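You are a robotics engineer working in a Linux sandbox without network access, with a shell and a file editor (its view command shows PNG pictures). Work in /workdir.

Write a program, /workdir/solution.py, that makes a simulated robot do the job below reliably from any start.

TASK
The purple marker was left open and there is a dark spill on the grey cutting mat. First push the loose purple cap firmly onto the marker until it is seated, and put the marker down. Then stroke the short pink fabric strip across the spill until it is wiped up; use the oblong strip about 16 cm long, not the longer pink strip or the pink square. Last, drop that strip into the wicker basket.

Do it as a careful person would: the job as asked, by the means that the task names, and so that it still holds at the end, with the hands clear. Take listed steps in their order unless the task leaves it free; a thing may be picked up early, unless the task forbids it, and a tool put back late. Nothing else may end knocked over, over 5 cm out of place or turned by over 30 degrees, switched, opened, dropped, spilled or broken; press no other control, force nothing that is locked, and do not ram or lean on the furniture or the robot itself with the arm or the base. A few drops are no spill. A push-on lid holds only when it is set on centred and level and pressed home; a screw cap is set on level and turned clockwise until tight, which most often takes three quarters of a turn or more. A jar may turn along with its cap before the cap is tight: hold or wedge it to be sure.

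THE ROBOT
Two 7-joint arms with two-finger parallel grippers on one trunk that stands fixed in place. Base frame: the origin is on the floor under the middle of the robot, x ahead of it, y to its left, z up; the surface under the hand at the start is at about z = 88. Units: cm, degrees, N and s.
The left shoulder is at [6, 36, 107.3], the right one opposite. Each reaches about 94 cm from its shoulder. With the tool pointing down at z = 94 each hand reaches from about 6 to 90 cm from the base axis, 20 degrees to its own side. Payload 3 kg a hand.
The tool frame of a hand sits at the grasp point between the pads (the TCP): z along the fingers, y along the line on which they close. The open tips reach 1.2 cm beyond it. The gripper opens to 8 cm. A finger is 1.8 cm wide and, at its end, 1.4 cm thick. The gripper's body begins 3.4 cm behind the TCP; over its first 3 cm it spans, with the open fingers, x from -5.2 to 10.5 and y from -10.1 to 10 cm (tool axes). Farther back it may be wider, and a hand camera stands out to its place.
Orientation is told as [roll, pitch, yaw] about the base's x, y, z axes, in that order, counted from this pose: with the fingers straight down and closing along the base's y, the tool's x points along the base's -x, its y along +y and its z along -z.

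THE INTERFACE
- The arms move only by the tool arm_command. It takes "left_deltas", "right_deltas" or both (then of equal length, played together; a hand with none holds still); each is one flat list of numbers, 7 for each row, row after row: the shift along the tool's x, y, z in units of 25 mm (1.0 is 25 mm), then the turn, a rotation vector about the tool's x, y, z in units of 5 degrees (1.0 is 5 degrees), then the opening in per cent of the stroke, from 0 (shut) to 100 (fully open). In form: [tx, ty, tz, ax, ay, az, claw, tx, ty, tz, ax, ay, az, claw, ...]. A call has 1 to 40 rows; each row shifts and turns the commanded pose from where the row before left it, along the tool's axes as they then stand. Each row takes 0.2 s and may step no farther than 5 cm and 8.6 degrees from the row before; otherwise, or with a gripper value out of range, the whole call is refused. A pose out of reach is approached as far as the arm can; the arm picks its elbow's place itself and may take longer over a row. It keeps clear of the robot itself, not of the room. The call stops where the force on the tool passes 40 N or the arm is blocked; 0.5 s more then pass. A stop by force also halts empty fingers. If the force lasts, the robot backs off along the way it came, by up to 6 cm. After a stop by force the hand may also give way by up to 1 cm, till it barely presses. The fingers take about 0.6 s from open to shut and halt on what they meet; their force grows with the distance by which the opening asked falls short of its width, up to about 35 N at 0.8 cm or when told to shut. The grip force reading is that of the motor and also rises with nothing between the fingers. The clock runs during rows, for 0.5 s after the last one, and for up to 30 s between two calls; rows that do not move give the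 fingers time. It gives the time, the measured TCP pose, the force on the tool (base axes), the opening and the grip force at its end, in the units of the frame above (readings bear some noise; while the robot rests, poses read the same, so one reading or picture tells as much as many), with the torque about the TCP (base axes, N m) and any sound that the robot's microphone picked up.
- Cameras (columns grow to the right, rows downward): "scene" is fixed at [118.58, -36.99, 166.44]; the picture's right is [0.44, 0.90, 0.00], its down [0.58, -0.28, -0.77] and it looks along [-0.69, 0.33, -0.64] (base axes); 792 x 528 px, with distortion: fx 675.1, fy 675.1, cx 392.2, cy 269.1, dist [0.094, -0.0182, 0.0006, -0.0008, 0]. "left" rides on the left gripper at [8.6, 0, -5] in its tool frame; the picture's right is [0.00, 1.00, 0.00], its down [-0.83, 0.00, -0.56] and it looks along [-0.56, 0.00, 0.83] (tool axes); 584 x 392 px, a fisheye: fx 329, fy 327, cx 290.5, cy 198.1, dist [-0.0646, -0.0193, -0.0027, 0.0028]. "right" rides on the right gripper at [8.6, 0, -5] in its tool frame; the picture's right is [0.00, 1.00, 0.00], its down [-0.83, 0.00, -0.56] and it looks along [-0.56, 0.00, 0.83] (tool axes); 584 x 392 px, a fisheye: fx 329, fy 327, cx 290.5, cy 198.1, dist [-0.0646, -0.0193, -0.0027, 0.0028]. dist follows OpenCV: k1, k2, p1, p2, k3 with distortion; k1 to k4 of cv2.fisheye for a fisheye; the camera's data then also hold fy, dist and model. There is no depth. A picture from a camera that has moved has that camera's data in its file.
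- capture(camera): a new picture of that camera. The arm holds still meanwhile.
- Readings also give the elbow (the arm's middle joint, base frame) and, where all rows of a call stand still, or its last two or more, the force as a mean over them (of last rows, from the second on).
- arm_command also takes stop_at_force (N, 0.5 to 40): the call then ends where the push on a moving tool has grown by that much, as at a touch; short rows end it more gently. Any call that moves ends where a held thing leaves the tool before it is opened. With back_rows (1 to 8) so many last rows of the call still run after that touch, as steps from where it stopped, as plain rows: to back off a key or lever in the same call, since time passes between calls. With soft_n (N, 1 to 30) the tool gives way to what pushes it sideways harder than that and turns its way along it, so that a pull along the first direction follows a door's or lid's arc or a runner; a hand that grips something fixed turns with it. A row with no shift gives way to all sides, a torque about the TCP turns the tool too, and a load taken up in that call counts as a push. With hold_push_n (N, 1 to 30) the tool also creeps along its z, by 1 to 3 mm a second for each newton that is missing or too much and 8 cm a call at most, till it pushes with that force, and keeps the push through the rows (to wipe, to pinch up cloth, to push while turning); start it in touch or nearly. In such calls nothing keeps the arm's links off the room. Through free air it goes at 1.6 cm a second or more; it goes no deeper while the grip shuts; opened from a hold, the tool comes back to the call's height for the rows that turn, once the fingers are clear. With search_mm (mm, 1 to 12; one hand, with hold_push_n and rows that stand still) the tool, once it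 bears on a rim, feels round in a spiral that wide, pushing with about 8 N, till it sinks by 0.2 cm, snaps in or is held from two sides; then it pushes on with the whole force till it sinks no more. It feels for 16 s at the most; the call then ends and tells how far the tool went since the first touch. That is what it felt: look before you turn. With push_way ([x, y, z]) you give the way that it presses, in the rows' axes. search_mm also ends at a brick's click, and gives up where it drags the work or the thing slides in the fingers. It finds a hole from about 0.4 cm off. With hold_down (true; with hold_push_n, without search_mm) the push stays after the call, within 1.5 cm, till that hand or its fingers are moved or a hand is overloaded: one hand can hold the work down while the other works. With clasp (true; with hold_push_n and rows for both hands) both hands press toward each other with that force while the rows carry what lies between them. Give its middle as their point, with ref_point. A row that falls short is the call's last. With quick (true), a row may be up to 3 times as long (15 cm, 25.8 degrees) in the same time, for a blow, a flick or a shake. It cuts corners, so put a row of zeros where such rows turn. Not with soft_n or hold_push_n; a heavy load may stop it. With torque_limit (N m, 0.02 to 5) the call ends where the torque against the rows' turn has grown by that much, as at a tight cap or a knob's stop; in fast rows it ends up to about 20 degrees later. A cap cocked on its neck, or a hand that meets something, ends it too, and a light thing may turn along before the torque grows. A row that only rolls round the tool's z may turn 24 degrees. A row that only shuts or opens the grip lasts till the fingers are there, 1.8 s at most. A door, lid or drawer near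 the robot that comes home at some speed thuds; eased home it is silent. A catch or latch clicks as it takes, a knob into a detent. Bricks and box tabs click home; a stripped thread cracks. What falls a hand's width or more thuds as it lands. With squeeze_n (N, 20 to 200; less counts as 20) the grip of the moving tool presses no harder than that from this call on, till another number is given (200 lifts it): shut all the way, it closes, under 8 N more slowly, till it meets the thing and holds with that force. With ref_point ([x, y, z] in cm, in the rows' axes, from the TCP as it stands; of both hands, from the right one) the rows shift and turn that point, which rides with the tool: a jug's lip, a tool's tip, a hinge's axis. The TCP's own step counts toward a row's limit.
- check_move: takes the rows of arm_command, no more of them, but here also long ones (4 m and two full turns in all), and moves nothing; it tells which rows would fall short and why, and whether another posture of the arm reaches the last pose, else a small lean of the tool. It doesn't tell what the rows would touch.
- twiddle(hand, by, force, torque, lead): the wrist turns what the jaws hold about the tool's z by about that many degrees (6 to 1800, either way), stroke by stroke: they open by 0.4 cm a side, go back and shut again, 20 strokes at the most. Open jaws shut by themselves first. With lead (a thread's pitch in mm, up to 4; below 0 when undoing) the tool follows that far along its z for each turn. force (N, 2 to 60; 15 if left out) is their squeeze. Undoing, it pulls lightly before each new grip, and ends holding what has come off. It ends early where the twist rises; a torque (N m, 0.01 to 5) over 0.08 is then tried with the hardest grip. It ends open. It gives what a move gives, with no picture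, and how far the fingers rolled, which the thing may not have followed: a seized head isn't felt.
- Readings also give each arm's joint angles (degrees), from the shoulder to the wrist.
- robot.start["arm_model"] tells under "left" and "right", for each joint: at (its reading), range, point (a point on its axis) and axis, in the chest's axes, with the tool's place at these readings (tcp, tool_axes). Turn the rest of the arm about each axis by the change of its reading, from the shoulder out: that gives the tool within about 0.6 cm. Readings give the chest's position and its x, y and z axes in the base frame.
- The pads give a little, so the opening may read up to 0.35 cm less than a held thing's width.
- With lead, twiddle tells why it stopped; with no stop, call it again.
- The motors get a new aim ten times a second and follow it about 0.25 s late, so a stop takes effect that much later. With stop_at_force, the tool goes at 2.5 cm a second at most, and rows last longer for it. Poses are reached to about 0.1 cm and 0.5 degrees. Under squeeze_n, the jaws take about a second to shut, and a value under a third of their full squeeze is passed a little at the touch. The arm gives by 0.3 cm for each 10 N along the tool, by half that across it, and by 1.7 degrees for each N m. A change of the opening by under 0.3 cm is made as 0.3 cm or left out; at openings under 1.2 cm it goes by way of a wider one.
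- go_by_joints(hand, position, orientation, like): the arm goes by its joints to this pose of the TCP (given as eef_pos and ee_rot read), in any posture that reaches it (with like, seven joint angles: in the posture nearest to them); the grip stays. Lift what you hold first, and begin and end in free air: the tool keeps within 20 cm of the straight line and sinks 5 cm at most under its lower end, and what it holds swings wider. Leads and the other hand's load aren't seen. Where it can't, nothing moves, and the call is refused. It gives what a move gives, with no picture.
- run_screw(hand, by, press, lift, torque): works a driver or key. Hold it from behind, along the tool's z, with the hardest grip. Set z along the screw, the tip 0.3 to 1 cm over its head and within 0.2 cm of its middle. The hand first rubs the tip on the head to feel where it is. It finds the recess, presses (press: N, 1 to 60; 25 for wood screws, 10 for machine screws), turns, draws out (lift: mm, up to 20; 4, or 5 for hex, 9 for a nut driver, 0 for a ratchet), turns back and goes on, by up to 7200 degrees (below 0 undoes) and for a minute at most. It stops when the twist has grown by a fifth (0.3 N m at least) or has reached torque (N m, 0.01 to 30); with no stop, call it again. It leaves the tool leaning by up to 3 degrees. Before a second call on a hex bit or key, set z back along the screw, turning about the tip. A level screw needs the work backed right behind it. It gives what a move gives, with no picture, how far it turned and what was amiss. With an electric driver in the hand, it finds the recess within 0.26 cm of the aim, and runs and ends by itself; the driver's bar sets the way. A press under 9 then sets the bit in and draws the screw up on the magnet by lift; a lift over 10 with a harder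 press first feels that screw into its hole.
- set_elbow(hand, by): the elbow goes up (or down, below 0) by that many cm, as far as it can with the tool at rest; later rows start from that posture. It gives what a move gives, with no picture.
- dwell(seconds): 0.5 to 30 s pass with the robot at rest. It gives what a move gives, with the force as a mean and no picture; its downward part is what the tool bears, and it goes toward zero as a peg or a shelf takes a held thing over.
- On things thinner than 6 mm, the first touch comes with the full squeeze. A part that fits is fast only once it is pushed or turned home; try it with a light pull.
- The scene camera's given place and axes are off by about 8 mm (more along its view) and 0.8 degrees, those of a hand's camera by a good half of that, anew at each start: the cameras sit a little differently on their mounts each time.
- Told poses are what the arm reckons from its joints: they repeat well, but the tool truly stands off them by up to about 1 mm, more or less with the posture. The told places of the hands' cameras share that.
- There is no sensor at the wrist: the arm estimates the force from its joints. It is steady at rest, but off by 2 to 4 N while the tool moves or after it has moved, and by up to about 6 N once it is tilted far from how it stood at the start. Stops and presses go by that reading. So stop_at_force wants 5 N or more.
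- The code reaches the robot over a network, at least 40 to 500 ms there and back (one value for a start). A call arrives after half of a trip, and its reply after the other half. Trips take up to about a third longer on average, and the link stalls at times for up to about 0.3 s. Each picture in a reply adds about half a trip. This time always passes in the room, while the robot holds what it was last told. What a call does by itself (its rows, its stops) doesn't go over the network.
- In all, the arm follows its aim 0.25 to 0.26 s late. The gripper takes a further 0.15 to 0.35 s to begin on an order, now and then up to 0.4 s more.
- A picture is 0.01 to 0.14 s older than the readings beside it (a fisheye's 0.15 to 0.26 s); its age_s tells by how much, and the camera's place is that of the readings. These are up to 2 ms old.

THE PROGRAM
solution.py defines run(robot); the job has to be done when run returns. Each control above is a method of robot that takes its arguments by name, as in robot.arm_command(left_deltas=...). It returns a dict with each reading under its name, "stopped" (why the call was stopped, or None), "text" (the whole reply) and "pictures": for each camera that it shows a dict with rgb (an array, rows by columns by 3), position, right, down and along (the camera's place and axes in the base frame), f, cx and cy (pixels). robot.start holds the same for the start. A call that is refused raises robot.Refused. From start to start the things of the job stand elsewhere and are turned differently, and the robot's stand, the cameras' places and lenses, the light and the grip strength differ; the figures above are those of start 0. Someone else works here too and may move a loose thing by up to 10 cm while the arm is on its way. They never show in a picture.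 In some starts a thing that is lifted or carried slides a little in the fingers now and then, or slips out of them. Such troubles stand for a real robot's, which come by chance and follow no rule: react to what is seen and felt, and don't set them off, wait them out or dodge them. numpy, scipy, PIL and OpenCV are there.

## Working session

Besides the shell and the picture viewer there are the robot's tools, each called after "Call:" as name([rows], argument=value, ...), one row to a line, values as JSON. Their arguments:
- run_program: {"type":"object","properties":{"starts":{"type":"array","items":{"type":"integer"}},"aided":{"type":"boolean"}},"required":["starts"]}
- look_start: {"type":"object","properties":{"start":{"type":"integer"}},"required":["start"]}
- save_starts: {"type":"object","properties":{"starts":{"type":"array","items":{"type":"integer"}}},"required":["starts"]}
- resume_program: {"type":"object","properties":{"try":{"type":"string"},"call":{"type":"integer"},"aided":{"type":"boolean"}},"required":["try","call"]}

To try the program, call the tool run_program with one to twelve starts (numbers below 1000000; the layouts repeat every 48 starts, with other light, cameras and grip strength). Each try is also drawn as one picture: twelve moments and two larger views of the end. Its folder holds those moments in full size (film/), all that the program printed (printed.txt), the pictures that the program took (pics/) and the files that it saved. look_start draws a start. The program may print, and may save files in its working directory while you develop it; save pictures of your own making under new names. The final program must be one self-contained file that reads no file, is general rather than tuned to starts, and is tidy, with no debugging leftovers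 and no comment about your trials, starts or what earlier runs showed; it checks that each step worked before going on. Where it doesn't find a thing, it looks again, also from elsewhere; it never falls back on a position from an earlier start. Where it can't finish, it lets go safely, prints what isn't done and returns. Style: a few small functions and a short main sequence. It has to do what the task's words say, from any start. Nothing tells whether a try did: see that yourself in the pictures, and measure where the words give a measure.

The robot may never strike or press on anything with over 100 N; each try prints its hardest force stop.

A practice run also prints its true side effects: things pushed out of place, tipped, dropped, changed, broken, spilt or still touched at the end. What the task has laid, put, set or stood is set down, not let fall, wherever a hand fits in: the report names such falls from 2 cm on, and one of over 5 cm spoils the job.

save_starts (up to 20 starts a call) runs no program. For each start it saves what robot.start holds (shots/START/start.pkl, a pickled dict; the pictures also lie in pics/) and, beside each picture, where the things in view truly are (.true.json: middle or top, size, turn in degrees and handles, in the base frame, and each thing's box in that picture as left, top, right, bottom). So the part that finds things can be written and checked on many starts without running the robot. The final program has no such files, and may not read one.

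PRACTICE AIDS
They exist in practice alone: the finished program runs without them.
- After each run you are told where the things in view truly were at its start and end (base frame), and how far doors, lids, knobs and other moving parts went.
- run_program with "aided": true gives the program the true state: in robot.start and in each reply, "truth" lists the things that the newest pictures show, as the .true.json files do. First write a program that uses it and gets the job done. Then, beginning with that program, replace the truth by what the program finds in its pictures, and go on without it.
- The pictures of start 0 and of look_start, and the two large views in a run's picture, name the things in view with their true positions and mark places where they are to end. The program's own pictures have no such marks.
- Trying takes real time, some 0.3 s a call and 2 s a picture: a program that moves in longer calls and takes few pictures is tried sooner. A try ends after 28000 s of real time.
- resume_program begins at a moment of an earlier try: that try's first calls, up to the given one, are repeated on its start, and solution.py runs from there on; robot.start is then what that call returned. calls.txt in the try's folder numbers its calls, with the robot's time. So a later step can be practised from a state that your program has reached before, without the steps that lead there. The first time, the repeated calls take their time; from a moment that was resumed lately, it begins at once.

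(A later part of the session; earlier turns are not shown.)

Call:
run_program(starts=[9620,10565,11527,12492,13453,14417,15389,16354,17315,18262,19203,20169])

```text
start 9620: the program ran to its end; ended at 172 s after 85 calls; force stops 0; side effects: none; picture: runs/039_start9620/film.png
truly, at the start (base frame, cm): purple fabric marker middle [41.5, -12.4, 88.5], turned -94.0 degrees; short pink fabric strip middle [78.8, -12.3, 88.3], its own corners [[76.9, -4.0, 88.3], [74.4, -19.8, 88.3], [80.6, -20.7, 88.3], [83.2, -4.8, 88.3]], 100% lying open; wicker basket middle [34.4, -64.0, 93.5], turned 80.0 degrees; thread tension dial middle [68.9, -57.1, 112.3], turned to 90.0 degrees (shut 0.0, open 180.0); thread take-up lever middle [69.8, -60.9, 114.1], slid to 0.0 (shut -0.1, open 4.0); start and stop key middle [69.6, -56.5, 105.5], slid to -0.0 (shut 0.0, open 0.3); backstitch key middle [69.4, -58.9, 105.5], slid to -0.0 (shut 0.0, open 0.3); sewing speed slider middle [67.7, -73.4, 112.6], slid to 0.0 (shut 0.0, open 4.4); bobbin cover middle [67.0, -57.9, 95.5], slid to 0.0 (shut 0.0, open 3.4); pink flower square middle [52.8, -51.4, 88.0], its own corners [[48.4, -44.7, 88.0], [46.1, -55.8, 88.0], [57.2, -58.2, 88.0], [59.5, -47.0, 88.0]], 100% lying open; blue star square middle [54.4, -37.5, 88.0], its own corners [[48.6, -31.8, 88.0], [48.7, -43.2, 88.0], [60.1, -43.2, 88.0], [60.0, -31.8, 88.0]], 100% lying open; presser bar middle [75.3, -58.6, 102.3], slid to 0.8 (shut 0.0, open 0.8); bobbin middle [69.0, -58.1, 94.7], turned -94.0 degrees; purple marker cap middle [37.9, -2.1, 89.8], turned -94.0 degrees; bobbin middle [66.4, -43.9, 88.6], turned -94.0 degrees; red dotted scrap middle [34.2, -58.9, 88.8], its own corners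 [[33.5, -63.2, 88.8], [38.4, -58.1, 88.8], [34.9, -54.6, 88.8], [30.0, -59.6, 88.8]], 100% lying open
truly, at the end (base frame, cm): purple fabric marker middle [39.2, -12.1, 88.6], turned -94.0 degrees; short pink fabric strip middle [34.8, -65.4, 89.4], its own corners [[31.5, -62.6, 88.8], [29.9, -67.1, 88.9], [33.2, -69.3, 88.9], [37.4, -63.7, 89.1]], 44% lying open; wicker basket middle [34.4, -64.0, 93.5], turned 80.0 degrees; green dotted scrap middle [33.5, -68.9, 88.8], its own corners [[36.9, -71.7, 88.8], [35.0, -64.9, 88.8], [30.1, -66.2, 88.8], [32.0, -72.9, 88.8]], 100% lying open; red dotted scrap middle [34.2, -58.8, 88.8], its own corners [[33.5, -63.1, 88.8], [38.4, -58.2, 88.8], [34.9, -54.6, 88.8], [30.0, -59.6, 88.8]], 100% lying open; sewing speed slider middle [67.7, -73.4, 112.6], slid to 0.0 (shut 0.0, open 4.4); thread tension dial middle [68.9, -57.1, 112.3], turned to 90.0 degrees (shut 0.0, open 180.0); backstitch key middle [69.4, -58.9, 105.5], slid to -0.0 (shut 0.0, open 0.3); start and stop key middle [69.6, -56.5, 105.5], slid to -0.0 (shut 0.0, open 0.3); pink flower square middle [52.8, -51.4, 88.0], its own corners [[48.4, -44.7, 88.0], [46.1, -55.8, 88.0], [57.2, -58.2, 88.0], [59.5, -47.0, 88.0]], 100% lying open; stitch length dial middle [65.0, -85.3, 103.0], turned to 60.0 degrees (shut 0.0, open 180.0); feed dog switch middle [64.7, -68.3, 92.8], slid to 0.0 (shut 0.0, open 2.0); bobbin cover middle [67.0, -57.9, 95.5], slid to 0.0 (shut 0.0, open 3.4); bobbin winder shaft middle [71.6, -85.4, 117.4], turned to 0.0 degrees (shut 0.0, open 360.0); thread spool middle [75.5, -78.1, 119.8], turned -94.0 degrees; needle bar middle [73.6, -58.5, 102.9], slid to 0.0 (shut 0.0, open 3.0)
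truly, parts that move: thread tension dial turns from 0 (shut) to 180 (open) degrees: 90 at the start, 90 to 90 on the way, 90 at the end; thread take-up lever slides from -1 (shut) to 40 (open) mm: 0 at the start, 0 to 0 on the way, 0 at the end; start and stop key slides from 0 (shut) to 3 (open) mm: -0 at the start, -0 to -0 on the way, -0 at the end; backstitch key slides from 0 (shut) to 3 (open) mm: -0 at the start, -0 to -0 on the way, -0 at the end; sewing speed slider slides from 0 (shut) to 44 (open) mm: 0 at the start, 0 to 0 on the way, 0 at the end; bobbin cover slides from 0 (shut) to 34 (open) mm: 0 at the start, 0 to 0 on the way, 0 at the end; presser bar slides from 0 (shut) to 8 (open) mm: 8 at the start, 8 to 8 on the way, 8 at the end; feed dog switch slides from 0 (shut) to 20 (open) mm: 0 at the start, 0 to 0 on the way, 0 at the end
Done.

start 10565: the program ran to its end; ended at 176 s after 82 calls; force stops 0; side effects: none; picture: runs/039_start10565/film.png
truly, at the start (base frame, cm): purple fabric marker middle [38.8, 9.5, 88.5], turned -85.0 degrees; short pink fabric strip middle [75.5, 16.0, 88.3], its own corners [[72.2, 23.9, 88.3], [72.4, 7.9, 88.3], [78.7, 8.1, 88.3], [78.5, 24.1, 88.3]], 100% lying open; wicker basket middle [43.1, -17.6, 93.5], turned -125.0 degrees; thread tension dial middle [73.4, -29.8, 112.3], turned to 90.0 degrees (shut 0.0, open 180.0); thread take-up lever middle [74.9, -33.3, 114.1], slid to 0.0 (shut -0.1, open 4.0); start and stop key middle [73.9, -29.1, 105.5], slid to -0.0 (shut 0.0, open 0.3); backstitch key middle [74.2, -31.5, 105.5], slid to -0.0 (shut 0.0, open 0.3); purple marker cap middle [33.4, 19.1, 89.8], turned -84.0 degrees; presser bar middle [79.9, -30.1,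 102.3], slid to 0.8 (shut 0.0, open 0.8); sewing speed slider middle [75.0, -46.1, 112.6], slid to 0.0 (shut 0.0, open 4.4); bobbin cover middle [71.7, -30.9, 95.5], slid to 0.0 (shut 0.0, open 3.4); green dotted scrap middle [46.0, -13.6, 88.9], its own corners [[44.1, -9.7, 88.9], [43.0, -16.6, 88.9], [47.9, -17.5, 88.9], [49.0, -10.6, 88.9]], 100% lying open; blue star square middle [55.7, -12.9, 88.0], its own corners [[49.0, -8.3, 88.0], [51.1, -19.5, 88.0], [62.3, -17.6, 88.0], [60.2, -6.4, 88.0]], 100% lying open; bobbin middle [73.6, -30.8, 94.7], turned -84.0 degrees; bobbin middle [68.6, -17.2, 88.6], turned -84.0 degrees; pink flower square middle [56.5, -26.9, 88.0], its own corners [[51.0, -21.0, 88.0], [50.7, -32.4, 88.0], [62.0, -32.8, 88.0], [62.4, -21.4, 88.0]], 100% lying open
truly, at the end (base frame, cm): purple fabric marker middle [36.4, 11.3, 88.6], turned -85.0 degrees; short pink fabric strip middle [43.4, -17.5, 89.5], its own corners [[41.1, -13.2, 88.9], [39.8, -15.8, 88.8], [40.6, -21.2, 88.9], [43.9, -13.9, 88.9]], 42% lying open; wicker basket middle [43.1, -17.6, 93.5], turned -125.0 degrees; green dotted scrap middle [46.0, -13.5, 88.9], its own corners [[44.2, -9.6, 88.9], [42.8, -16.4, 88.9], [47.7, -17.5, 88.9], [49.1, -10.6, 88.9]], 100% lying open; red dotted scrap middle [41.1, -22.5, 88.8], its own corners [[43.5, -18.9, 88.9], [36.9, -21.3, 88.8], [38.6, -26.0, 88.8], [45.2, -23.6, 88.9]], 100% lying open; thread tension dial middle [73.4, -29.8, 112.3], turned to 90.0 degrees (shut 0.0, open 180.0); blue star square middle [55.7, -12.9, 88.0], its own corners [[49.0, -8.3, 88.0], [51.1, -19.5, 88.0], [62.3, -17.6, 88.0], [60.2, -6.4, 88.0]], 100% lying open; pink flower square middle [56.5, -26.9, 88.0], its own corners [[51.0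, -21.0, 88.0], [50.7, -32.4, 88.0], [62.0, -32.8, 88.0], [62.4, -21.4, 88.0]], 100% lying open; blue and cream quilt unit middle [66.5, 60.0, 88.3], its own corners [[52.5, 64.2, 88.3], [53.7, 53.3, 88.3], [80.1, 55.9, 88.3], [79.0, 66.7, 88.3]], 100% lying open; bobbin cover middle [71.7, -30.9, 95.5], slid to 0.0 (shut 0.0, open 3.4); clear quilting ruler middle [63.2, 66.4, 88.5], turned -85.0 degrees; bobbin middle [68.6, -17.2, 88.6], turned -84.0 degrees; needle bar middle [78.2, -30.4, 102.9], slid to 0.0 (shut 0.0, open 3.0); bobbin middle [73.6, -30.8, 94.7], turned -84.0 degrees; sewing speed slider middle [75.0, -46.1, 112.6], slid to 0.0 (shut 0.0, open 4.4); purple marker cap middle [42.0, 11.8, 88.6], turned -87.0 degrees
truly, parts that move: thread tension dial turns from 0 (shut) to 180 (open) degrees: 90 at the start, 90 to 90 on the way, 90 at the end; thread take-up lever slides from -1 (shut) to 40 (open) mm: 0 at the start, 0 to 0 on the way, 0 at the end; start and stop key slides from 0 (shut) to 3 (open) mm: -0 at the start, -0 to -0 on the way, -0 at the end; backstitch key slides from 0 (shut) to 3 (open) mm: -0 at the start, -0 to -0 on the way, -0 at the end; presser bar slides from 0 (shut) to 8 (open) mm: 8 at the start, 8 to 8 on the way, 8 at the end; sewing speed slider slides from 0 (shut) to 44 (open) mm: 0 at the start, 0 to 0 on the way, 0 at the end; bobbin cover slides from 0 (shut) to 34 (open) mm: 0 at the start, 0 to 0 on the way, 0 at the end; stitch length dial turns from 0 (shut) to 180 (open) degrees: 60 at the start, 60 to 60 on the way, 60 at the end
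Done.

start 11527: the program ran to its end; ended at 206 s after 96 calls; force stops 0; side effects: none; picture: runs/039_start11527/film.png
truly, at the start (base frame, cm): purple fabric marker middle [44.7, 8.4, 88.5], turned -95.0 degrees; short pink fabric strip middle [82.0, 8.2, 88.3], its own corners [[80.1, 16.6, 88.3], [77.5, 0.8, 88.3], [83.7, -0.2, 88.3], [86.4, 15.7, 88.3]], 100% lying open; wicker basket middle [50.6, -21.2, 93.5], turned 107.0 degrees; thread tension dial middle [71.7, -36.4, 112.3], turned to 90.0 degrees (shut 0.0, open 180.0); thread take-up lever middle [72.6, -40.2, 114.1], slid to 0.0 (shut -0.1, open 4.0); start and stop key middle [72.4, -35.9, 105.5], slid to -0.0 (shut 0.0, open 0.3); backstitch key middle [72.2, -38.3, 105.5], slid to -0.0 (shut 0.0, open 0.3); blue star square middle [57.3, -16.7, 88.0], its own corners [[51.6, -11.0, 88.0], [51.6, -22.3, 88.0], [63.0, -22.4, 88.0], [63.0, -11.0, 88.0]], 100% lying open; needle bar middle [76.4, -37.9, 102.9], slid to 0.0 (shut 0.0, open 3.0); red dotted scrap middle [48.1, -16.6, 88.9], its own corners [[49.4, -20.8, 88.9], [51.6, -14.1, 88.9], [46.9, -12.5, 88.9], [44.7, -19.2, 88.8]], 100% lying open; presser bar middle [78.1, -38.0, 102.3], slid to 0.8 (shut 0.0, open 0.8); green dotted scrap middle [51.9, -26.0, 88.9], its own corners [[56.2, -27.0, 88.9], [51.5, -21.8, 88.9], [47.7, -25.0, 88.9], [52.4, -30.3, 88.9]], 100% lying open; bobbin middle [69.3, -23.2, 88.6], turned -95.0 degrees; bobbin cover middle [69.8, -37.3, 95.5], slid to 0.0 (shut 0.0, open 3.4); bobbin middle [73.4, -24.7, 88.6], turned -95.0 degrees; bobbin middle [71.8, -37.4, 94.7], turned -95.0 degrees
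truly, at the end (base frame, cm): purple fabric marker middle [42.5, 8.5, 88.6], turned -95.0 degrees; short pink fabric strip middle [51.0, -23.4, 89.3], its own corners [[47.8, -20.1, 88.9], [46.8, -23.8, 88.9], [48.8, -25.5, 89.8], [53.9, -19.3, 88.9]], 49% lying open; wicker basket middle [50.6, -21.2, 93.5], turned 107.0 degrees; thread tension dial middle [71.7, -36.4, 112.3], turned to 90.0 degrees (shut 0.0, open 180.0); start and stop key middle [72.4, -35.9, 105.5], slid to -0.0 (shut 0.0, open 0.3); green dotted scrap middle [51.9, -26.0, 88.9], its own corners [[56.1, -27.0, 88.9], [51.5, -21.8, 88.9], [47.7, -25.0, 88.9], [52.3, -30.3, 88.9]], 100% lying open; red dotted scrap middle [48.1, -16.5, 88.9], its own corners [[49.3, -20.7, 88.9], [51.6, -14.1, 88.9], [46.8, -12.4, 88.9], [44.6, -19.0, 88.8]], 100% lying open; blue star square middle [57.3, -16.7, 88.0], its own corners [[51.6, -11.0, 88.0], [51.6, -22.3, 88.0], [63.0, -22.4, 88.0], [63.0, -11.0, 88.0]], 100% lying open; pink flower square middle [55.7, -30.6, 88.0], its own corners [[51.3, -23.8, 88.0], [48.9, -35.0, 88.0], [60.0, -37.4, 88.0], [62.4, -26.3, 88.0]], 100% lying open; bobbin cover middle [69.8, -37.3, 95.5], slid to 0.0 (shut 0.0, open 3.4); bobbin middle [71.8, -37.4, 94.7], turned -95.0 degrees; bobbin middle [69.3, -23.2, 88.6], turned -95.0 degrees; presser foot middle [77.5, -37.9, 97.3], slid to -0.0 (shut 0.0, open 0.4); bobbin middle [73.4, -24.7, 88.6], turned -95.0 degrees; feed dog switch middle [67.4, -47.6, 92.8], slid to 0.0 (shut 0.0, open 2.0); empty bobbin middle [77.6, -23.9, 88.6], turned -95.0 degrees
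truly, parts that move: thread tension dial turns from 0 (shut) to 180 (open) degrees: 90 at the start, 90 to 90 on the way, 90 at the end; thread take-up lever slides from -1 (shut) to 40 (open) mm: 0 at the start, 0 to 0 on the way, 0 at the end; start and stop key slides from 0 (shut) to 3 (open) mm: -0 at the start, -0 to -0 on the way, -0 at the end; backstitch key slides from 0 (shut) to 3 (open) mm: -0 at the start, -0 to -0 on the way, -0 at the end; needle bar slides from 0 (shut) to 30 (open) mm: 0 at the start, 0 to 0 on the way, 0 at the end; presser bar slides from 0 (shut) to 8 (open) mm: 8 at the start, 8 to 8 on the way, 8 at the end; bobbin cover slides from 0 (shut) to 34 (open) mm: 0 at the start, 0 to 0 on the way, 0 at the end; sewing speed slider slides from 0 (shut) to 44 (open) mm: 0 at the start, 0 to 0 on the way, 0 at the end
Trying to cap the marker and put it down: a held thing slipped out of the fingers.
Done.

start 12492: the program ran to its end; ended at 186 s after 84 calls; force stops 0; side effects: none; picture: runs/039_start12492/film.png
truly, at the start (base frame, cm): purple fabric marker middle [44.2, 18.4, 88.5], turned -96.0 degrees; short pink fabric strip middle [81.4, 17.3, 88.3], its own corners [[79.8, 25.7, 88.3], [76.8, 10.0, 88.3], [83.0, 8.9, 88.3], [86.1, 24.7, 88.3]], 100% lying open; wicker basket middle [37.1, -16.9, 93.5], turned -168.0 degrees; thread tension dial middle [70.1, -27.1, 112.3], turned to 90.0 degrees (shut 0.0, open 180.0); thread take-up lever middle [70.9, -30.9, 114.1], slid to 0.0 (shut -0.1, open 4.0); start and stop key middle [70.8, -26.5, 105.5], slid to -0.0 (shut 0.0, open 0.3); blue star square middle [56.2, -7.0, 88.0], its own corners [[50.6, -1.1, 88.0], [50.4, -12.5, 88.0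], [61.7, -12.9, 88.0], [62.0, -1.5, 88.0]], 100% lying open; green dotted scrap middle [41.9, -15.9, 88.9], its own corners [[43.2, -11.8, 88.9], [37.7, -16.0, 88.8], [40.6, -20.0, 88.9], [46.2, -15.8, 88.9]], 100% lying open; backstitch key middle [70.5, -28.9, 105.5], slid to -0.0 (shut 0.0, open 0.3); pink flower square middle [54.2, -20.9, 88.0], its own corners [[49.9, -14.0, 88.0], [47.3, -25.1, 88.0], [58.4, -27.8, 88.0], [61.0, -16.7, 88.0]], 100% lying open; purple marker cap middle [40.9, 28.9, 89.8], turned -96.0 degrees; red dotted scrap middle [32.3, -19.0, 88.8], its own corners [[36.6, -18.0, 88.8], [30.1, -15.3, 88.8], [28.1, -19.9, 88.8], [34.5, -22.6, 88.8]], 100% lying open; needle bar middle [74.7, -28.6, 102.9], slid to 0.0 (shut 0.0, open 3.0); bobbin cover middle [68.2, -27.9, 95.5], slid to 0.0 (shut 0.0, open 3.4); bobbin middle [68.0, -13.8, 88.6], turned -96.0 degrees; presser bar middle [76.4, -28.8, 102.3], slid to 0.8 (shut 0.0, open 0.8)
truly, at the end (base frame, cm): purple fabric marker middle [41.9, 18.7, 88.6], turned -96.0 degrees; short pink fabric strip middle [35.1, -15.8, 89.5], its own corners [[32.4, -12.1, 88.8], [32.2, -14.5, 88.8], [33.9, -15.3, 89.7], [38.7, -11.4, 88.9]], 48% lying open; wicker basket middle [37.1, -16.9, 93.5], turned -168.0 degrees; green dotted scrap middle [42.0, -15.9, 88.9], its own corners [[43.3, -11.8, 88.9], [37.7, -16.1, 88.9], [40.7, -20.1, 88.9], [46.3, -15.8, 88.9]], 100% lying open; red dotted scrap middle [32.3, -19.0, 88.8], its own corners [[36.6, -18.0, 88.8], [30.1, -15.3, 88.8], [28.1, -19.9, 88.8], [34.5, -22.6, 88.8]], 100% lying open; thread tension dial middle [70.1, -27.1, 112.3], turned to 90.0 degrees (shut 0.0, open 180.0); pink flower square middle [54.2, -20.9, 88.0], its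 own corners [[49.9, -14.0, 88.0], [47.3, -25.1, 88.0], [58.4, -27.8, 88.0], [61.0, -16.7, 88.0]], 100% lying open; start and stop key middle [70.8, -26.5, 105.5], slid to -0.0 (shut 0.0, open 0.3); backstitch key middle [70.5, -28.9, 105.5], slid to -0.0 (shut 0.0, open 0.3); blue star square middle [56.2, -7.0, 88.0], its own corners [[50.6, -1.1, 88.0], [50.4, -12.5, 88.0], [61.7, -12.9, 88.0], [62.0, -1.5, 88.0]], 100% lying open; bobbin cover middle [68.2, -27.9, 95.5], slid to 0.0 (shut 0.0, open 3.4); needle bar middle [74.7, -28.6, 102.9], slid to 0.0 (shut 0.0, open 3.0); bobbin middle [70.1, -28.1, 94.7], turned -96.0 degrees; bobbin middle [68.0, -13.8, 88.6], turned -96.0 degrees
truly, parts that move: thread tension dial turns from 0 (shut) to 180 (open) degrees: 90 at the start, 90 to 90 on the way, 90 at the end; thread take-up lever slides from -1 (shut) to 40 (open) mm: 0 at the start, 0 to 0 on the way, 0 at the end; start and stop key slides from 0 (shut) to 3 (open) mm: -0 at the start, -0 to -0 on the way, -0 at the end; backstitch key slides from 0 (shut) to 3 (open) mm: -0 at the start, -0 to -0 on the way, -0 at the end; needle bar slides from 0 (shut) to 30 (open) mm: 0 at the start, 0 to 0 on the way, 0 at the end; bobbin cover slides from 0 (shut) to 34 (open) mm: 0 at the start, 0 to 0 on the way, 0 at the end; presser bar slides from 0 (shut) to 8 (open) mm: 8 at the start, 8 to 8 on the way, 8 at the end; sewing speed slider slides from 0 (shut) to 44 (open) mm: 0 at the start, 0 to 0 on the way, 0 at the end
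Done.

start 13453: the program ran to its end; ended at 202 s after 94 calls; force stops 0; side effects: none; picture: runs/039_start13453/film.png
truly, at the start (base frame, cm): purple fabric marker middle [40.5, 5.5, 88.5], turned -88.0 degrees; short pink fabric strip middle [77.5, 9.8, 88.3], its own corners [[74.7, 17.8, 88.3], [74.0, 1.9, 88.3], [80.3, 1.6, 88.3], [81.1, 17.7, 88.3]], 100% lying open; wicker basket middle [36.1, -19.6, 93.5], turned -65.0 degrees; start and stop key middle [73.2, -35.2, 105.5], slid to -0.0 (shut 0.0, open 0.3); backstitch key middle [73.3, -37.6, 105.5], slid to -0.0 (shut 0.0, open 0.3); blue star square middle [56.0, -17.9, 88.0], its own corners [[49.7, -12.9, 88.0], [51.0, -24.2, 88.0], [62.3, -22.9, 88.0], [61.0, -11.6, 88.0]], 100% lying open; red dotted scrap middle [39.2, -23.8, 88.8], its own corners [[37.3, -19.8, 88.8], [36.1, -26.7, 88.8], [41.0, -27.7, 88.8], [42.2, -20.8, 88.8]], 100% lying open; pink flower square middle [56.0, -32.0, 88.0], its own corners [[50.8, -25.7, 88.0], [49.8, -37.1, 88.0], [61.1, -38.2, 88.0], [62.1, -26.8, 88.0]], 100% lying open; green dotted scrap middle [34.1, -15.1, 88.8], its own corners [[29.7, -14.7, 88.8], [35.1, -19.2, 88.8], [38.4, -15.4, 88.8], [33.0, -10.9, 88.8]], 100% lying open; needle bar middle [77.4, -36.7, 102.9], slid to 0.0 (shut 0.0, open 3.0); bobbin cover middle [70.8, -36.9, 95.5], slid to 0.0 (shut 0.0, open 3.4); bobbin middle [68.6, -22.9, 88.6], turned -88.0 degrees; presser bar middle [79.1, -36.6, 102.3], slid to 0.8 (shut 0.0, open 0.8); bobbin middle [72.8, -36.8, 94.7], turned -88.0 degrees; sewing speed slider middle [73.2, -52.2, 112.6], slid to 0.0 (shut 0.0, open 4.4); bobbin middle [72.9, -24.0, 88.6], turned -88.0 degrees
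truly, at the end (base frame, cm): purple fabric marker middle [38.4, 9.4, 88.6], turned -87.0 degrees; short pink fabric strip middle [36.9, -20.6, 89.5], its own corners [[33.4, -18.8, 89.0], [32.1, -20.9, 89.0], [37.8, -19.7, 89.0], [38.2, -19.6, 89.1]], 33% lying open; wicker basket middle [36.1, -19.6, 93.5], turned -65.0 degrees; red dotted scrap middle [39.2, -23.8, 88.8], its own corners [[37.3, -19.8, 88.8], [36.1, -26.7, 88.8], [41.0, -27.7, 88.8], [42.2, -20.8, 88.8]], 100% lying open; green dotted scrap middle [34.1, -15.1, 88.8], its own corners [[29.7, -14.8, 88.8], [35.1, -19.3, 88.8], [38.4, -15.5, 88.8], [33.0, -11.0, 88.8]], 100% lying open; blue star square middle [56.0, -17.9, 88.0], its own corners [[49.7, -12.9, 88.0], [51.0, -24.2, 88.0], [62.3, -22.9, 88.0], [61.0, -11.6, 88.0]], 100% lying open; pink flower square middle [56.0, -32.0, 88.0], its own corners [[50.8, -25.7, 88.0], [49.8, -37.1, 88.0], [61.1, -38.2, 88.0], [62.1, -26.8, 88.0]], 100% lying open; clear quilting ruler middle [68.3, 60.8, 88.5], turned -88.0 degrees; blue and cream quilt unit middle [71.3, 54.2, 88.3], its own corners [[57.5, 59.3, 88.3], [58.1, 48.3, 88.3], [84.6, 49.3, 88.3], [84.2, 60.2, 88.3]], 100% lying open; start and stop key middle [73.2, -35.2, 105.5], slid to -0.0 (shut 0.0, open 0.3); backstitch key middle [73.3, -37.6, 105.5], slid to -0.0 (shut 0.0, open 0.3); purple marker cap middle [44.0, 9.6, 88.6], turned -113.0 degrees
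truly, parts that move: start and stop key slides from 0 (shut) to 3 (open) mm: -0 at the start, -0 to -0 on the way, -0 at the end; backstitch key slides from 0 (shut) to 3 (open) mm: -0 at the start, -0 to -0 on the way, -0 at the end; needle bar slides from 0 (shut) to 30 (open) mm: 0 at the start, 0 to 0 on the way, 0 at the end; bobbin cover slides from 0 (shut) to 34 (open) mm: 0 at the start, 0 to 0 on the way, 0 at the end; presser bar slides from 0 (shut) to 8 (open) mm: 8 at the start, 8 to 8 on the way, 8 at the end; sewing speed slider slides from 0 (shut) to 44 (open) mm: 0 at the start, 0 to 0 on the way, 0 at the end; stitch length dial turns from 0 (shut) to 180 (open) degrees: 60 at the start, 60 to 60 on the way, 60 at the end; bobbin winder shaft turns from 0 (shut) to 360 (open) degrees: 0 at the start, 0 to 0 on the way, 0 at the end
Trying to cap the marker and put it down: a held thing slipped out of the fingers.
Done.

start 14417: the program ran to its end; ended at 208 s after 97 calls; force stops 0; side effects: none; picture: runs/039_start14417/film.png
truly, at the start (base frame, cm): purple fabric marker middle [39.6, 13.7, 88.5], turned -88.0 degrees; short pink fabric strip middle [76.6, 17.8, 88.3], its own corners [[73.8, 25.9, 88.3], [73.1, 9.9, 88.3], [79.4, 9.7, 88.3], [80.2, 25.7, 88.3]], 100% lying open; wicker basket middle [31.6, -17.8, 93.5], turned 81.0 degrees; thread tension dial middle [71.6, -27.7, 112.3], turned to 90.0 degrees (shut 0.0, open 180.0); thread take-up lever middle [72.9, -31.4, 114.1], slid to 0.0 (shut -0.1, open 4.0); start and stop key middle [72.2, -27.1, 105.5], slid to -0.0 (shut 0.0, open 0.3); backstitch key middle [72.3, -29.5, 105.5], slid to -0.0 (shut 0.0, open 0.3); purple marker cap middle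 [34.9, 23.6, 89.8], turned -88.0 degrees; blue star square middle [55.0, -9.8, 88.0], its own corners [[48.7, -4.8, 88.0], [50.0, -16.1, 88.0], [61.3, -14.8, 88.0], [60.0, -3.5, 88.0]], 100% lying open; needle bar middle [76.4, -28.7, 102.9], slid to 0.0 (shut 0.0, open 3.0); bobbin cover middle [69.8, -28.8, 95.5], slid to 0.0 (shut 0.0, open 3.4); pink flower square middle [55.0, -23.8, 88.0], its own corners [[49.8, -17.6, 88.0], [48.8, -28.9, 88.0], [60.1, -30.1, 88.0], [61.1, -18.7, 88.0]], 100% lying open; presser bar middle [78.1, -28.5, 102.3], slid to 0.8 (shut 0.0, open 0.8); bobbin middle [67.6, -14.9, 88.6], turned -88.0 degrees; sewing speed slider middle [72.2, -44.1, 112.6], slid to 0.0 (shut 0.0, open 4.4); bobbin middle [71.8, -28.7, 94.7], turned -88.0 degrees
truly, at the end (base frame, cm): purple fabric marker middle [37.4, 13.3, 88.6], turned -89.0 degrees; short pink fabric strip middle [30.7, -16.6, 89.4], its own corners [[26.2, -15.2, 89.5], [27.7, -15.7, 90.2], [27.6, -16.5, 88.8], [29.0, -15.4, 88.9]], 35% lying open; wicker basket middle [31.6, -17.8, 93.5], turned 81.0 degrees; red dotted scrap middle [31.5, -12.5, 88.8], its own corners [[30.8, -16.8, 88.8], [35.7, -11.8, 88.8], [32.1, -8.3, 88.8], [27.3, -13.3, 88.8]], 100% lying open; green dotted scrap middle [30.7, -22.7, 88.8], its own corners [[34.1, -25.4, 88.8], [32.2, -18.6, 88.8], [27.4, -19.9, 88.8], [29.3, -26.7, 88.8]], 100% lying open; pink flower square middle [55.0, -23.8, 88.0], its own corners [[49.8, -17.6, 88.0], [48.8, -28.9, 88.0], [60.1, -30.1, 88.0], [61.1, -18.7, 88.0]], 100% lying open; blue star square middle [55.0, -9.8, 88.0], its own corners [[48.7, -4.8, 88.0], [50.0, -16.1, 88.0], [61.3, -14.8, 88.0], [60.0, -3.5, 88.0]], 100% lying open; blue and cream quilt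 unit middle [70.5, 62.3, 88.3], its own corners [[56.8, 67.4, 88.3], [57.3, 56.5, 88.3], [83.8, 57.3, 88.3], [83.4, 68.2, 88.3]], 100% lying open; clear quilting ruler middle [67.6, 68.8, 88.5], turned -88.0 degrees
truly, parts that move: thread tension dial turns from 0 (shut) to 180 (open) degrees: 90 at the start, 90 to 90 on the way, 90 at the end; thread take-up lever slides from -1 (shut) to 40 (open) mm: 0 at the start, 0 to 0 on the way, 0 at the end; start and stop key slides from 0 (shut) to 3 (open) mm: -0 at the start, -0 to -0 on the way, -0 at the end; backstitch key slides from 0 (shut) to 3 (open) mm: -0 at the start, -0 to -0 on the way, -0 at the end; needle bar slides from 0 (shut) to 30 (open) mm: 0 at the start, 0 to 0 on the way, 0 at the end; bobbin cover slides from 0 (shut) to 34 (open) mm: 0 at the start, 0 to 0 on the way, 0 at the end; presser bar slides from 0 (shut) to 8 (open) mm: 8 at the start, 8 to 8 on the way, 8 at the end; sewing speed slider slides from 0 (shut) to 44 (open) mm: 0 at the start, 0 to 0 on the way, 0 at the end
Trying to cap the marker and put it down: it is not between the fingers.
Done.

start 15389: the program ran to its end; ended at 171 s after 84 calls; force stops 0; side effects: none; picture: runs/039_start15389/film.png
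truly, at the start (base frame, cm): purple fabric marker middle [38.2, 16.6, 88.5], turned -90.0 degrees; short pink fabric strip middle [75.3, 19.4, 88.3], its own corners [[72.8, 27.6, 88.3], [71.5, 11.7, 88.3], [77.8, 11.2, 88.3], [79.2, 27.2, 88.3]], 100% lying open; wicker basket middle [35.8, -14.4, 93.5], turned -50.0 degrees; thread tension dial middle [68.8, -25.9, 112.3], turned to 90.0 degrees (shut 0.0, open 180.0); thread take-up lever middle [69.9, -29.6, 114.1], slid to 0.0 (shut -0.1, open 4.0); start and stop key middle [69.4, -25.3, 105.5], slid to -0.0 (shut 0.0, open 0.3); backstitch key middle [69.4, -27.7, 105.5], slid to -0.0 (shut 0.0, open 0.3); purple marker cap middle [33.8, 26.6, 89.8], turned -90.0 degrees; needle bar middle [73.5, -27.0, 102.9], slid to 0.0 (shut 0.0, open 3.0); presser bar middle [75.2, -26.9, 102.3], slid to 0.8 (shut 0.0, open 0.8); blue star square middle [52.8, -7.5, 88.0], its own corners [[46.6, -2.2, 88.0], [47.6, -13.5, 88.0], [59.0, -12.7, 88.0], [58.0, -1.3, 88.0]], 100% lying open; bobbin cover middle [67.0, -26.9, 95.5], slid to 0.0 (shut 0.0, open 3.4); bobbin middle [65.3, -12.9, 88.6], turned -90.0 degrees; bobbin middle [68.9, -26.9, 94.7], turned -90.0 degrees; presser foot middle [74.7, -26.9, 97.3], slid to -0.0 (shut 0.0, open 0.4); bobbin middle [69.5, -14.1, 88.6], turned -90.0 degrees
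truly, at the end (base frame, cm): purple fabric marker middle [36.0, 16.7, 88.6], turned -90.0 degrees; short pink fabric strip middle [35.8, -13.9, 90.2], its own corners [[32.6, -14.3, 90.8], [33.0, -15.7, 89.5], [32.3, -13.9, 88.8], [34.9, -12.7, 88.9]], 24% lying open; wicker basket middle [35.8, -14.4, 93.5], turned -50.0 degrees; red dotted scrap middle [39.8, -17.7, 88.9], its own corners [[37.0, -14.3, 88.8], [37.6, -21.3, 88.9], [42.6, -21.0, 88.9], [42.0, -14.0, 88.9]], 100% lying open; green dotted scrap middle [32.6, -10.5, 88.8], its own corners [[28.3, -11.3, 88.8], [34.7, -14.2, 88.9], [36.9, -9.7, 88.8], [30.5, -6.8, 88.8]], 100% lying open; thread tension dial middle [68.8, -25.9, 112.3], turned to 90.0 degrees (shut 0.0, open 180.0); pink flower square middle [52.3, -21.5, 88.0], its own corners [[47.3, -15.0, 88.0], [45.9, -26.3, 88.0], [57.2, -27.9, 88.0], [58.6, -16.6, 88.0]], 100% lying open; blue star square middle [52.8, -7.5, 88.0], its own corners [[46.6, -2.2, 88.0], [47.6, -13.5, 88.0], [59.0, -12.7, 88.0], [58.0, -1.3, 88.0]], 100% lying open; bobbin cover middle [67.0, -26.9, 95.5], slid to 0.0 (shut 0.0, open 3.4); needle bar middle [73.5, -27.0, 102.9], slid to 0.0 (shut 0.0, open 3.0); bobbin middle [65.3, -12.9, 88.6], turned -90.0 degrees; bobbin middle [68.9, -26.9, 94.7], turned -90.0 degrees; blue and cream quilt unit middle [70.7, 64.1, 88.3], its own corners [[57.1, 69.7, 88.3], [57.3, 58.7, 88.3], [83.8, 58.7, 88.3], [83.8, 69.6, 88.3]], 100% lying open; presser bar middle [75.2, -26.9, 102.3], slid to 0.8 (shut 0.0, open 0.8); clear quilting ruler middle [68.0, 70.7, 88.5], turned -90.0 degrees
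truly, parts that move: thread tension dial turns from 0 (shut) to 180 (open) degrees: 90 at the start, 90 to 90 on the way, 90 at the end; thread take-up lever slides from -1 (shut) to 40 (open) mm: 0 at the start, 0 to 0 on the way, 0 at the end; start and stop key slides from 0 (shut) to 3 (open) mm: -0 at the start, -0 to -0 on the way, -0 at the end; backstitch key slides from 0 (shut) to 3 (open) mm: -0 at the start, -0 to -0 on the way, -0 at the end; needle bar slides from 0 (shut) to 30 (open) mm: 0 at the start, 0 to 0 on the way, 0 at the end; presser bar slides from 0 (shut) to 8 (open) mm: 8 at the start, 8 to 8 on the way, 8 at the end; bobbin cover slides from 0 (shut) to 34 (open) mm: 0 at the start, 0 to 0 on the way, 0 at the end; presser foot slides from 0 (shut) to 4 (open) mm: -0 at the start, -0 to -0 on the way, -0 at the end
Done.

start 16354: the program ran to its end; ended at 204 s after 88 calls; force stops 0; side effects: none; picture: runs/039_start16354/film.png
truly, at the start (base frame, cm): purple fabric marker middle [40.7, 8.5, 88.5], turned -95.0 degrees; short pink fabric strip middle [77.9, 8.4, 88.3], its own corners [[76.1, 16.7, 88.3], [73.5, 1.0, 88.3], [79.7, 0.0, 88.3], [82.4, 15.8, 88.3]], 100% lying open; wicker basket middle [32.8, -21.2, 93.5], turned 77.0 degrees; thread tension dial middle [67.7, -36.3, 112.3], turned to 90.0 degrees (shut 0.0, open 180.0); thread take-up lever middle [68.6, -40.1, 114.1], slid to 0.0 (shut -0.1, open 4.0); start and stop key middle [68.4, -35.8, 105.5], slid to -0.0 (shut 0.0, open 0.3); purple marker cap middle [37.1, 18.9, 89.8], turned -95.0 degrees; backstitch key middle [68.2, -38.1, 105.5], slid to -0.0 (shut 0.0, open 0.3); needle bar middle [72.4, -37.8, 102.9], slid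 to 0.0 (shut 0.0, open 3.0); presser bar middle [74.1, -37.8, 102.3], slid to 0.8 (shut 0.0, open 0.8); blue star square middle [53.3, -16.6, 88.0], its own corners [[47.6, -10.9, 88.0], [47.6, -22.2, 88.0], [59.0, -22.3, 88.0], [59.0, -10.9, 88.0]], 100% lying open; bobbin cover middle [65.8, -37.1, 95.5], slid to 0.0 (shut 0.0, open 3.4); bobbin middle [65.3, -23.1, 88.6], turned -95.0 degrees; bobbin middle [67.8, -37.3, 94.7], turned -95.0 degrees; sewing speed slider middle [66.4, -52.6, 112.6], slid to 0.0 (shut 0.0, open 4.4); presser foot middle [73.5, -37.8, 97.3], slid to -0.0 (shut 0.0, open 0.4)
truly, at the end (base frame, cm): purple fabric marker middle [38.3, 8.5, 88.6], turned -94.0 degrees; short pink fabric strip middle [34.3, -22.1, 89.4], its own corners [[30.2, -19.8, 88.8], [31.9, -23.0, 89.0], [33.0, -22.4, 89.0], [36.4, -18.7, 88.8]], 33% lying open; wicker basket middle [32.8, -21.2, 93.5], turned 77.0 degrees; green dotted scrap middle [31.6, -26.0, 88.8], its own corners [[34.8, -29.0, 88.8], [33.3, -22.1, 88.8], [28.4, -23.1, 88.8], [29.9, -29.9, 88.8]], 100% lying open; red dotted scrap middle [32.9, -16.0, 88.8], its own corners [[32.0, -20.3, 88.8], [37.2, -15.6, 88.8], [33.9, -11.8, 88.8], [28.7, -16.5, 88.8]], 100% lying open; pink flower square middle [51.7, -30.5, 88.0], its own corners [[47.2, -23.7, 88.0], [44.9, -34.9, 88.0], [56.0, -37.3, 88.0], [58.4, -26.1, 88.0]], 100% lying open; blue star square middle [53.3, -16.6, 88.0], its own corners [[47.6, -10.9, 88.0], [47.6, -22.2, 88.0], [59.0, -22.3, 88.0], [59.0, -10.9, 88.0]], 100% lying open; start and stop key middle [68.4, -35.8, 105.5], slid to -0.0 (shut 0.0, open 0.3); backstitch key middle [68.2, -38.1, 105.5], slid to -0.0 (shut 0.0, open 0.3); bobbin cover middle [65.8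, -37.1, 95.5], slid to 0.0 (shut 0.0, open 3.4)
truly, parts that move: thread tension dial turns from 0 (shut) to 180 (open) degrees: 90 at the start, 90 to 90 on the way, 90 at the end; thread take-up lever slides from -1 (shut) to 40 (open) mm: 0 at the start, 0 to 0 on the way, 0 at the end; start and stop key slides from 0 (shut) to 3 (open) mm: -0 at the start, -0 to -0 on the way, -0 at the end; backstitch key slides from 0 (shut) to 3 (open) mm: -0 at the start, -0 to -0 on the way, -0 at the end; needle bar slides from 0 (shut) to 30 (open) mm: 0 at the start, 0 to 0 on the way, 0 at the end; presser bar slides from 0 (shut) to 8 (open) mm: 8 at the start, 8 to 8 on the way, 8 at the end; bobbin cover slides from 0 (shut) to 34 (open) mm: 0 at the start, 0 to 0 on the way, 0 at the end; sewing speed slider slides from 0 (shut) to 44 (open) mm: 0 at the start, 0 to 0 on the way, 0 at the end
Done.

start 17315: the program ran to its end; ended at 203 s after 85 calls; force stops 0; side effects: none; picture: runs/039_start17315/film.png
truly, at the start (base frame, cm): purple fabric marker middle [38.8, 8.2, 88.5], turned -91.0 degrees; short pink fabric strip middle [76.0, 10.3, 88.3], its own corners [[73.6, 18.5, 88.3], [72.0, 2.6, 88.3], [78.3, 2.0, 88.3], [80.0, 18.0, 88.3]], 100% lying open; wicker basket middle [38.4, -51.2, 93.5], turned 109.0 degrees; thread tension dial middle [68.5, -34.9, 112.3], turned to 90.0 degrees (shut 0.0, open 180.0); start and stop key middle [69.1, -34.4, 105.5], slid to -0.0 (shut 0.0, open 0.3); backstitch key middle [69.1, -36.8, 105.5], slid to -0.0 (shut 0.0, open 0.3); needle bar middle [73.3, -36.1, 102.9], slid to 0.0 (shut 0.0, open 3.0); sewing speed slider middle [68.2, -51.3, 112.6], slid to 0.0 (shut 0.0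, open 4.4); presser bar middle [75.0, -36.1, 102.3], slid to 0.8 (shut 0.0, open 0.8); bobbin cover middle [66.7, -35.9, 95.5], slid to 0.0 (shut 0.0, open 3.4); bobbin middle [68.7, -35.9, 94.7], turned -91.0 degrees; pink flower square middle [52.1, -30.1, 88.0], its own corners [[47.3, -23.6, 88.0], [45.7, -34.9, 88.0], [56.9, -36.6, 88.0], [58.6, -25.4, 88.0]], 100% lying open; presser foot middle [74.4, -36.1, 97.3], slid to -0.0 (shut 0.0, open 0.4); blue star square middle [52.9, -16.1, 88.0], its own corners [[46.9, -10.8, 88.0], [47.6, -22.1, 88.0], [59.0, -21.5, 88.0], [58.2, -10.1, 88.0]], 100% lying open; bobbin middle [65.3, -21.9, 88.6], turned -91.0 degrees; bobbin middle [69.4, -23.2, 88.6], turned -91.0 degrees
truly, at the end (base frame, cm): purple fabric marker middle [36.5, 7.9, 88.6], turned -91.0 degrees; short pink fabric strip middle [38.8, -49.9, 89.5], its own corners [[35.5, -46.8, 90.1], [35.4, -49.6, 89.5], [36.7, -52.2, 88.8], [37.2, -49.3, 89.0]], 40% lying open; wicker basket middle [38.4, -51.2, 93.5], turned 109.0 degrees; green dotted scrap middle [40.0, -55.9, 88.8], its own corners [[44.3, -56.7, 88.8], [39.4, -51.7, 88.8], [35.7, -55.1, 88.8], [40.6, -60.2, 88.8]], 100% lying open; red dotted scrap middle [35.8, -46.7, 88.8], its own corners [[37.2, -50.8, 88.8], [39.2, -44.1, 88.8], [34.4, -42.6, 88.8], [32.4, -49.4, 88.8]], 100% lying open; stitch length dial middle [66.1, -63.3, 103.0], turned to 60.0 degrees (shut 0.0, open 180.0); bobbin winder shaft middle [72.7, -63.0, 117.4], turned to 0.0 degrees (shut 0.0, open 360.0); bobbin winder lever middle [72.6, -65.9, 118.0], slid to 0.0 (shut 0.0, open 1.2); backstitch key middle [69.1, -36.8, 105.5], slid to -0.0 (shut 0.0, open 0.3); thread spool middle [76.2, -55.6, 119.8],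 turned -91.0 degrees; feed dog switch middle [64.9, -46.4, 92.8], slid to 0.0 (shut 0.0, open 2.0); sewing machine middle [74.2, -49.6, 105.7], turned -91.0 degrees; sewing machine power switch middle [64.6, -64.4, 92.8], turned to -10.0 degrees (shut -10.0, open 10.0); bobbin cover middle [66.7, -35.9, 95.5], slid to 0.0 (shut 0.0, open 3.4); pink flower square middle [52.1, -30.1, 88.0], its own corners [[47.3, -23.6, 88.0], [45.7, -34.9, 88.0], [56.9, -36.6, 88.0], [58.6, -25.4, 88.0]], 100% lying open; needle bar middle [73.3, -36.1, 102.9], slid to 0.0 (shut 0.0, open 3.0)
truly, parts that move: thread tension dial turns from 0 (shut) to 180 (open) degrees: 90 at the start, 90 to 90 on the way, 90 at the end; start and stop key slides from 0 (shut) to 3 (open) mm: -0 at the start, -0 to -0 on the way, -0 at the end; backstitch key slides from 0 (shut) to 3 (open) mm: -0 at the start, -0 to -0 on the way, -0 at the end; needle bar slides from 0 (shut) to 30 (open) mm: 0 at the start, 0 to 0 on the way, 0 at the end; sewing speed slider slides from 0 (shut) to 44 (open) mm: 0 at the start, 0 to 0 on the way, 0 at the end; presser bar slides from 0 (shut) to 8 (open) mm: 8 at the start, 8 to 8 on the way, 8 at the end; bobbin cover slides from 0 (shut) to 34 (open) mm: 0 at the start, 0 to 0 on the way, 0 at the end; presser foot slides from 0 (shut) to 4 (open) mm: -0 at the start, -0 to -0 on the way, -0 at the end
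Done.

start 18262: the program ran to its end; ended at 208 s after 85 calls; force stops 0; side effects: none; picture: runs/039_start18262/film.png
truly, at the start (base frame, cm): purple fabric marker middle [40.3, 18.7, 88.5], turned -87.0 degrees; short pink fabric strip middle [77.2, 23.8, 88.3], its own corners [[74.2, 31.8, 88.3], [73.8, 15.9, 88.3], [80.1, 15.8, 88.3], [80.5, 31.8, 88.3]], 100% lying open; wicker basket middle [43.0, -39.0, 93.5], turned -13.0 degrees; thread tension dial middle [73.4, -21.8, 112.3], turned to 90.0 degrees (shut 0.0, open 180.0); thread take-up lever middle [74.8, -25.5, 114.1], slid to 0.0 (shut -0.1, open 4.0); start and stop key middle [74.0, -21.2, 105.5], slid to -0.0 (shut 0.0, open 0.3); backstitch key middle [74.2, -23.6, 105.5], slid to -0.0 (shut 0.0, open 0.3); needle bar middle [78.3, -22.6, 102.9], slid to 0.0 (shut 0.0, open 3.0); sewing speed slider middle [74.5, -38.2, 112.6], slid to 0.0 (shut 0.0, open 4.4); presser bar middle [80.0, -22.5, 102.3], slid to 0.8 (shut 0.0, open 0.8); bobbin cover middle [71.7, -23.0, 95.5], slid to 0.0 (shut 0.0, open 3.4); presser foot middle [79.4, -22.5, 97.3], slid to -0.0 (shut 0.0, open 0.4); bobbin middle [73.7, -22.8, 94.7], turned -87.0 degrees; thread spool middle [82.8, -41.8, 119.8], turned -87.0 degrees; sewing machine middle [80.3, -36.0, 105.7], turned -87.0 degrees; feed dog switch middle [70.8, -33.5, 92.8], slid to 0.0 (shut 0.0, open 2.0)
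truly, at the end (base frame, cm): purple fabric marker middle [38.1, 18.4, 88.6], turned -87.0 degrees; short pink fabric strip middle [41.6, -38.6, 90.0], its own corners [[38.7, -36.7, 89.1], [39.5, -36.7, 90.6], [39.2, -36.8, 88.9], [44.4, -35.1, 88.9]], 35% lying open; wicker basket middle [43.0, -39.0, 93.5], turned -13.0 degrees; red dotted scrap middle [48.2, -39.2, 88.8], its own corners [[43.9, -38.2, 88.8], [48.7, -43.4, 88.8], [52.4, -40.1, 88.8], [47.7, -34.9, 88.8]], 100% lying open; green dotted scrap middle [38.2, -37.8, 88.8], its own corners [[35.2, -41.0, 88.8], [42.1, -39.6, 88.8], [41.1, -34.6, 88.8], [34.2, -36.1, 88.8]], 100% lying open; thread tension dial middle [73.4, -21.8, 112.3], turned to 90.0 degrees (shut 0.0, open 180.0); stitch length dial middle [73.3, -50.3, 103.0], turned to 60.0 degrees (shut 0.0, open 180.0); bobbin winder shaft middle [79.9, -49.5, 117.4], turned to 0.0 degrees (shut 0.0, open 360.0); bobbin winder lever middle [80.1, -52.4, 118.0], slid to 0.0 (shut 0.0, open 1.2); thread spool middle [82.8, -41.8, 119.8], turned -87.0 degrees; feed dog switch middle [70.8, -33.5, 92.8], slid to 0.0 (shut 0.0, open 2.0); pink flower square middle [56.7, -18.4, 88.0], its own corners [[51.4, -12.3, 88.0], [50.7, -23.7, 88.0], [62.0, -24.5, 88.0], [62.7, -13.1, 88.0]], 100% lying open; bobbin cover middle [71.7, -23.0, 95.5], slid to 0.0 (shut 0.0, open 3.4); sewing machine middle [80.3, -36.0, 105.7], turned -87.0 degrees; sewing machine power switch middle [71.9, -51.5, 92.8], turned to -10.0 degrees (shut -10.0, open 10.0); needle bar middle [78.3, -22.6, 102.9], slid to 0.0 (shut 0.0, open 3.0)
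truly, parts that move: thread tension dial turns from 0 (shut) to 180 (open) degrees: 90 at the start, 90 to 90 on the way, 90 at the end; thread take-up lever slides from -1 (shut) to 40 (open) mm: 0 at the start, 0 to 0 on the way, 0 at the end; start and stop key slides from 0 (shut) to 3 (open) mm: -0 at the start, -0 to -0 on the way, -0 at the end; backstitch key slides from 0 (shut) to 3 (open) mm: -0 at the start, -0 to -0 on the way, -0 at the end; needle bar slides from 0 (shut) to 30 (open) mm: 0 at the start, 0 to 0 on the way, 0 at the end; sewing speed slider slides from 0 (shut) to 44 (open) mm: 0 at the start, 0 to 0 on the way, 0 at the end; presser bar slides from 0 (shut) to 8 (open) mm: 8 at the start, 8 to 8 on the way, 8 at the end; bobbin cover slides from 0 (shut) to 34 (open) mm: 0 at the start, 0 to 0 on the way, 0 at the end
Done.

start 19203: the program ran to its end; ended at 167 s after 85 calls; force stops 0; side effects: none; picture: runs/039_start19203/film.png
truly, at the start (base frame, cm): purple fabric marker middle [40.7, 17.1, 88.5], turned -83.0 degrees; short pink fabric strip middle [77.2, 24.4, 88.3], its own corners [[73.7, 32.3, 88.3], [74.4, 16.3, 88.3], [80.7, 16.6, 88.3], [80.1, 32.6, 88.3]], 100% lying open; wicker basket middle [52.5, -33.1, 93.5], turned 173.0 degrees; thread tension dial middle [76.3, -21.4, 112.3], turned to 90.0 degrees (shut 0.0, open 180.0); thread take-up lever middle [77.9, -24.9, 114.1], slid to 0.0 (shut -0.1, open 4.0); start and stop key middle [76.8, -20.7, 105.5], slid to -0.0 (shut 0.0, open 0.3); backstitch key middle [77.1, -23.1, 105.5], slid to -0.0 (shut 0.0, open 0.3); blue star square middle [58.2, -5.0, 88.0], its own corners [[51.4, -0.5, 88.0], [53.7, -11.7, 88.0], [64.9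, -9.4, 88.0], [62.6, 1.7, 88.0]], 100% lying open; purple marker cap middle [35.1, 26.5, 89.8], turned -83.0 degrees; pink flower square middle [59.4, -18.9, 88.0], its own corners [[53.7, -13.2, 88.0], [53.6, -24.6, 88.0], [65.0, -24.7, 88.0], [65.0, -13.3, 88.0]], 100% lying open; bobbin cover middle [74.6, -22.6, 95.5], slid to 0.0 (shut 0.0, open 3.4); presser bar middle [82.8, -21.6, 102.3], slid to 0.8 (shut 0.0, open 0.8)
truly, at the end (base frame, cm): purple fabric marker middle [38.5, 16.6, 88.6], turned -84.0 degrees; short pink fabric strip middle [50.7, -31.4, 89.6], its own corners [[50.8, -26.3, 88.8], [48.8, -27.9, 88.8], [49.3, -29.9, 88.8], [55.8, -30.2, 88.9]], 46% lying open; wicker basket middle [52.5, -33.1, 93.5], turned 173.0 degrees; thread tension dial middle [76.3, -21.4, 112.3], turned to 90.0 degrees (shut 0.0, open 180.0); backstitch key middle [77.1, -23.1, 105.5], slid to -0.0 (shut 0.0, open 0.3); start and stop key middle [76.8, -20.7, 105.5], slid to -0.0 (shut 0.0, open 0.3); green dotted scrap middle [57.4, -33.8, 88.8], its own corners [[60.0, -30.3, 88.8], [53.4, -32.5, 88.8], [54.9, -37.3, 88.8], [61.5, -35.0, 88.8]], 100% lying open; red dotted scrap middle [47.3, -33.6, 88.8], its own corners [[51.6, -34.1, 88.9], [46.4, -29.4, 88.8], [43.0, -33.1, 88.8], [48.2, -37.7, 88.8]], 100% lying open; thread spool middle [86.9, -40.7, 119.8], turned -83.0 degrees; bobbin cover middle [74.6, -22.6, 95.5], slid to 0.0 (shut 0.0, open 3.4); stitch length dial middle [77.9, -49.8, 103.0], turned to 60.0 degrees (shut 0.0, open 180.0); bobbin winder shaft middle [84.4, -48.6, 117.4], turned to 0.0 degrees (shut 0.0, open 360.0); feed dog switch middle [74.3, -33.2, 92.8], slid to 0.0 (shut 0.0, open 2.0); pink flower square middle [59.4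, -18.9, 88.0], its own corners [[53.7, -13.2, 88.0], [53.6, -24.6, 88.0], [65.0, -24.7, 88.0], [65.0, -13.3, 88.0]], 100% lying open; bobbin middle [76.5, -22.3, 94.7], turned -83.0 degrees; bobbin winder lever middle [84.7, -51.5, 118.0], slid to 0.0 (shut 0.0, open 1.2)
truly, parts that move: thread tension dial turns from 0 (shut) to 180 (open) degrees: 90 at the start, 90 to 90 on the way, 90 at the end; thread take-up lever slides from -1 (shut) to 40 (open) mm: 0 at the start, 0 to 0 on the way, 0 at the end; start and stop key slides from 0 (shut) to 3 (open) mm: -0 at the start, -0 to -0 on the way, -0 at the end; backstitch key slides from 0 (shut) to 3 (open) mm: -0 at the start, -0 to -0 on the way, -0 at the end; bobbin cover slides from 0 (shut) to 34 (open) mm: 0 at the start, 0 to 0 on the way, 0 at the end; presser bar slides from 0 (shut) to 8 (open) mm: 8 at the start, 8 to 8 on the way, 8 at the end; sewing speed slider slides from 0 (shut) to 44 (open) mm: 0 at the start, 0 to 0 on the way, 0 at the end; stitch length dial turns from 0 (shut) to 180 (open) degrees: 60 at the start, 60 to 60 on the way, 60 at the end
Done.

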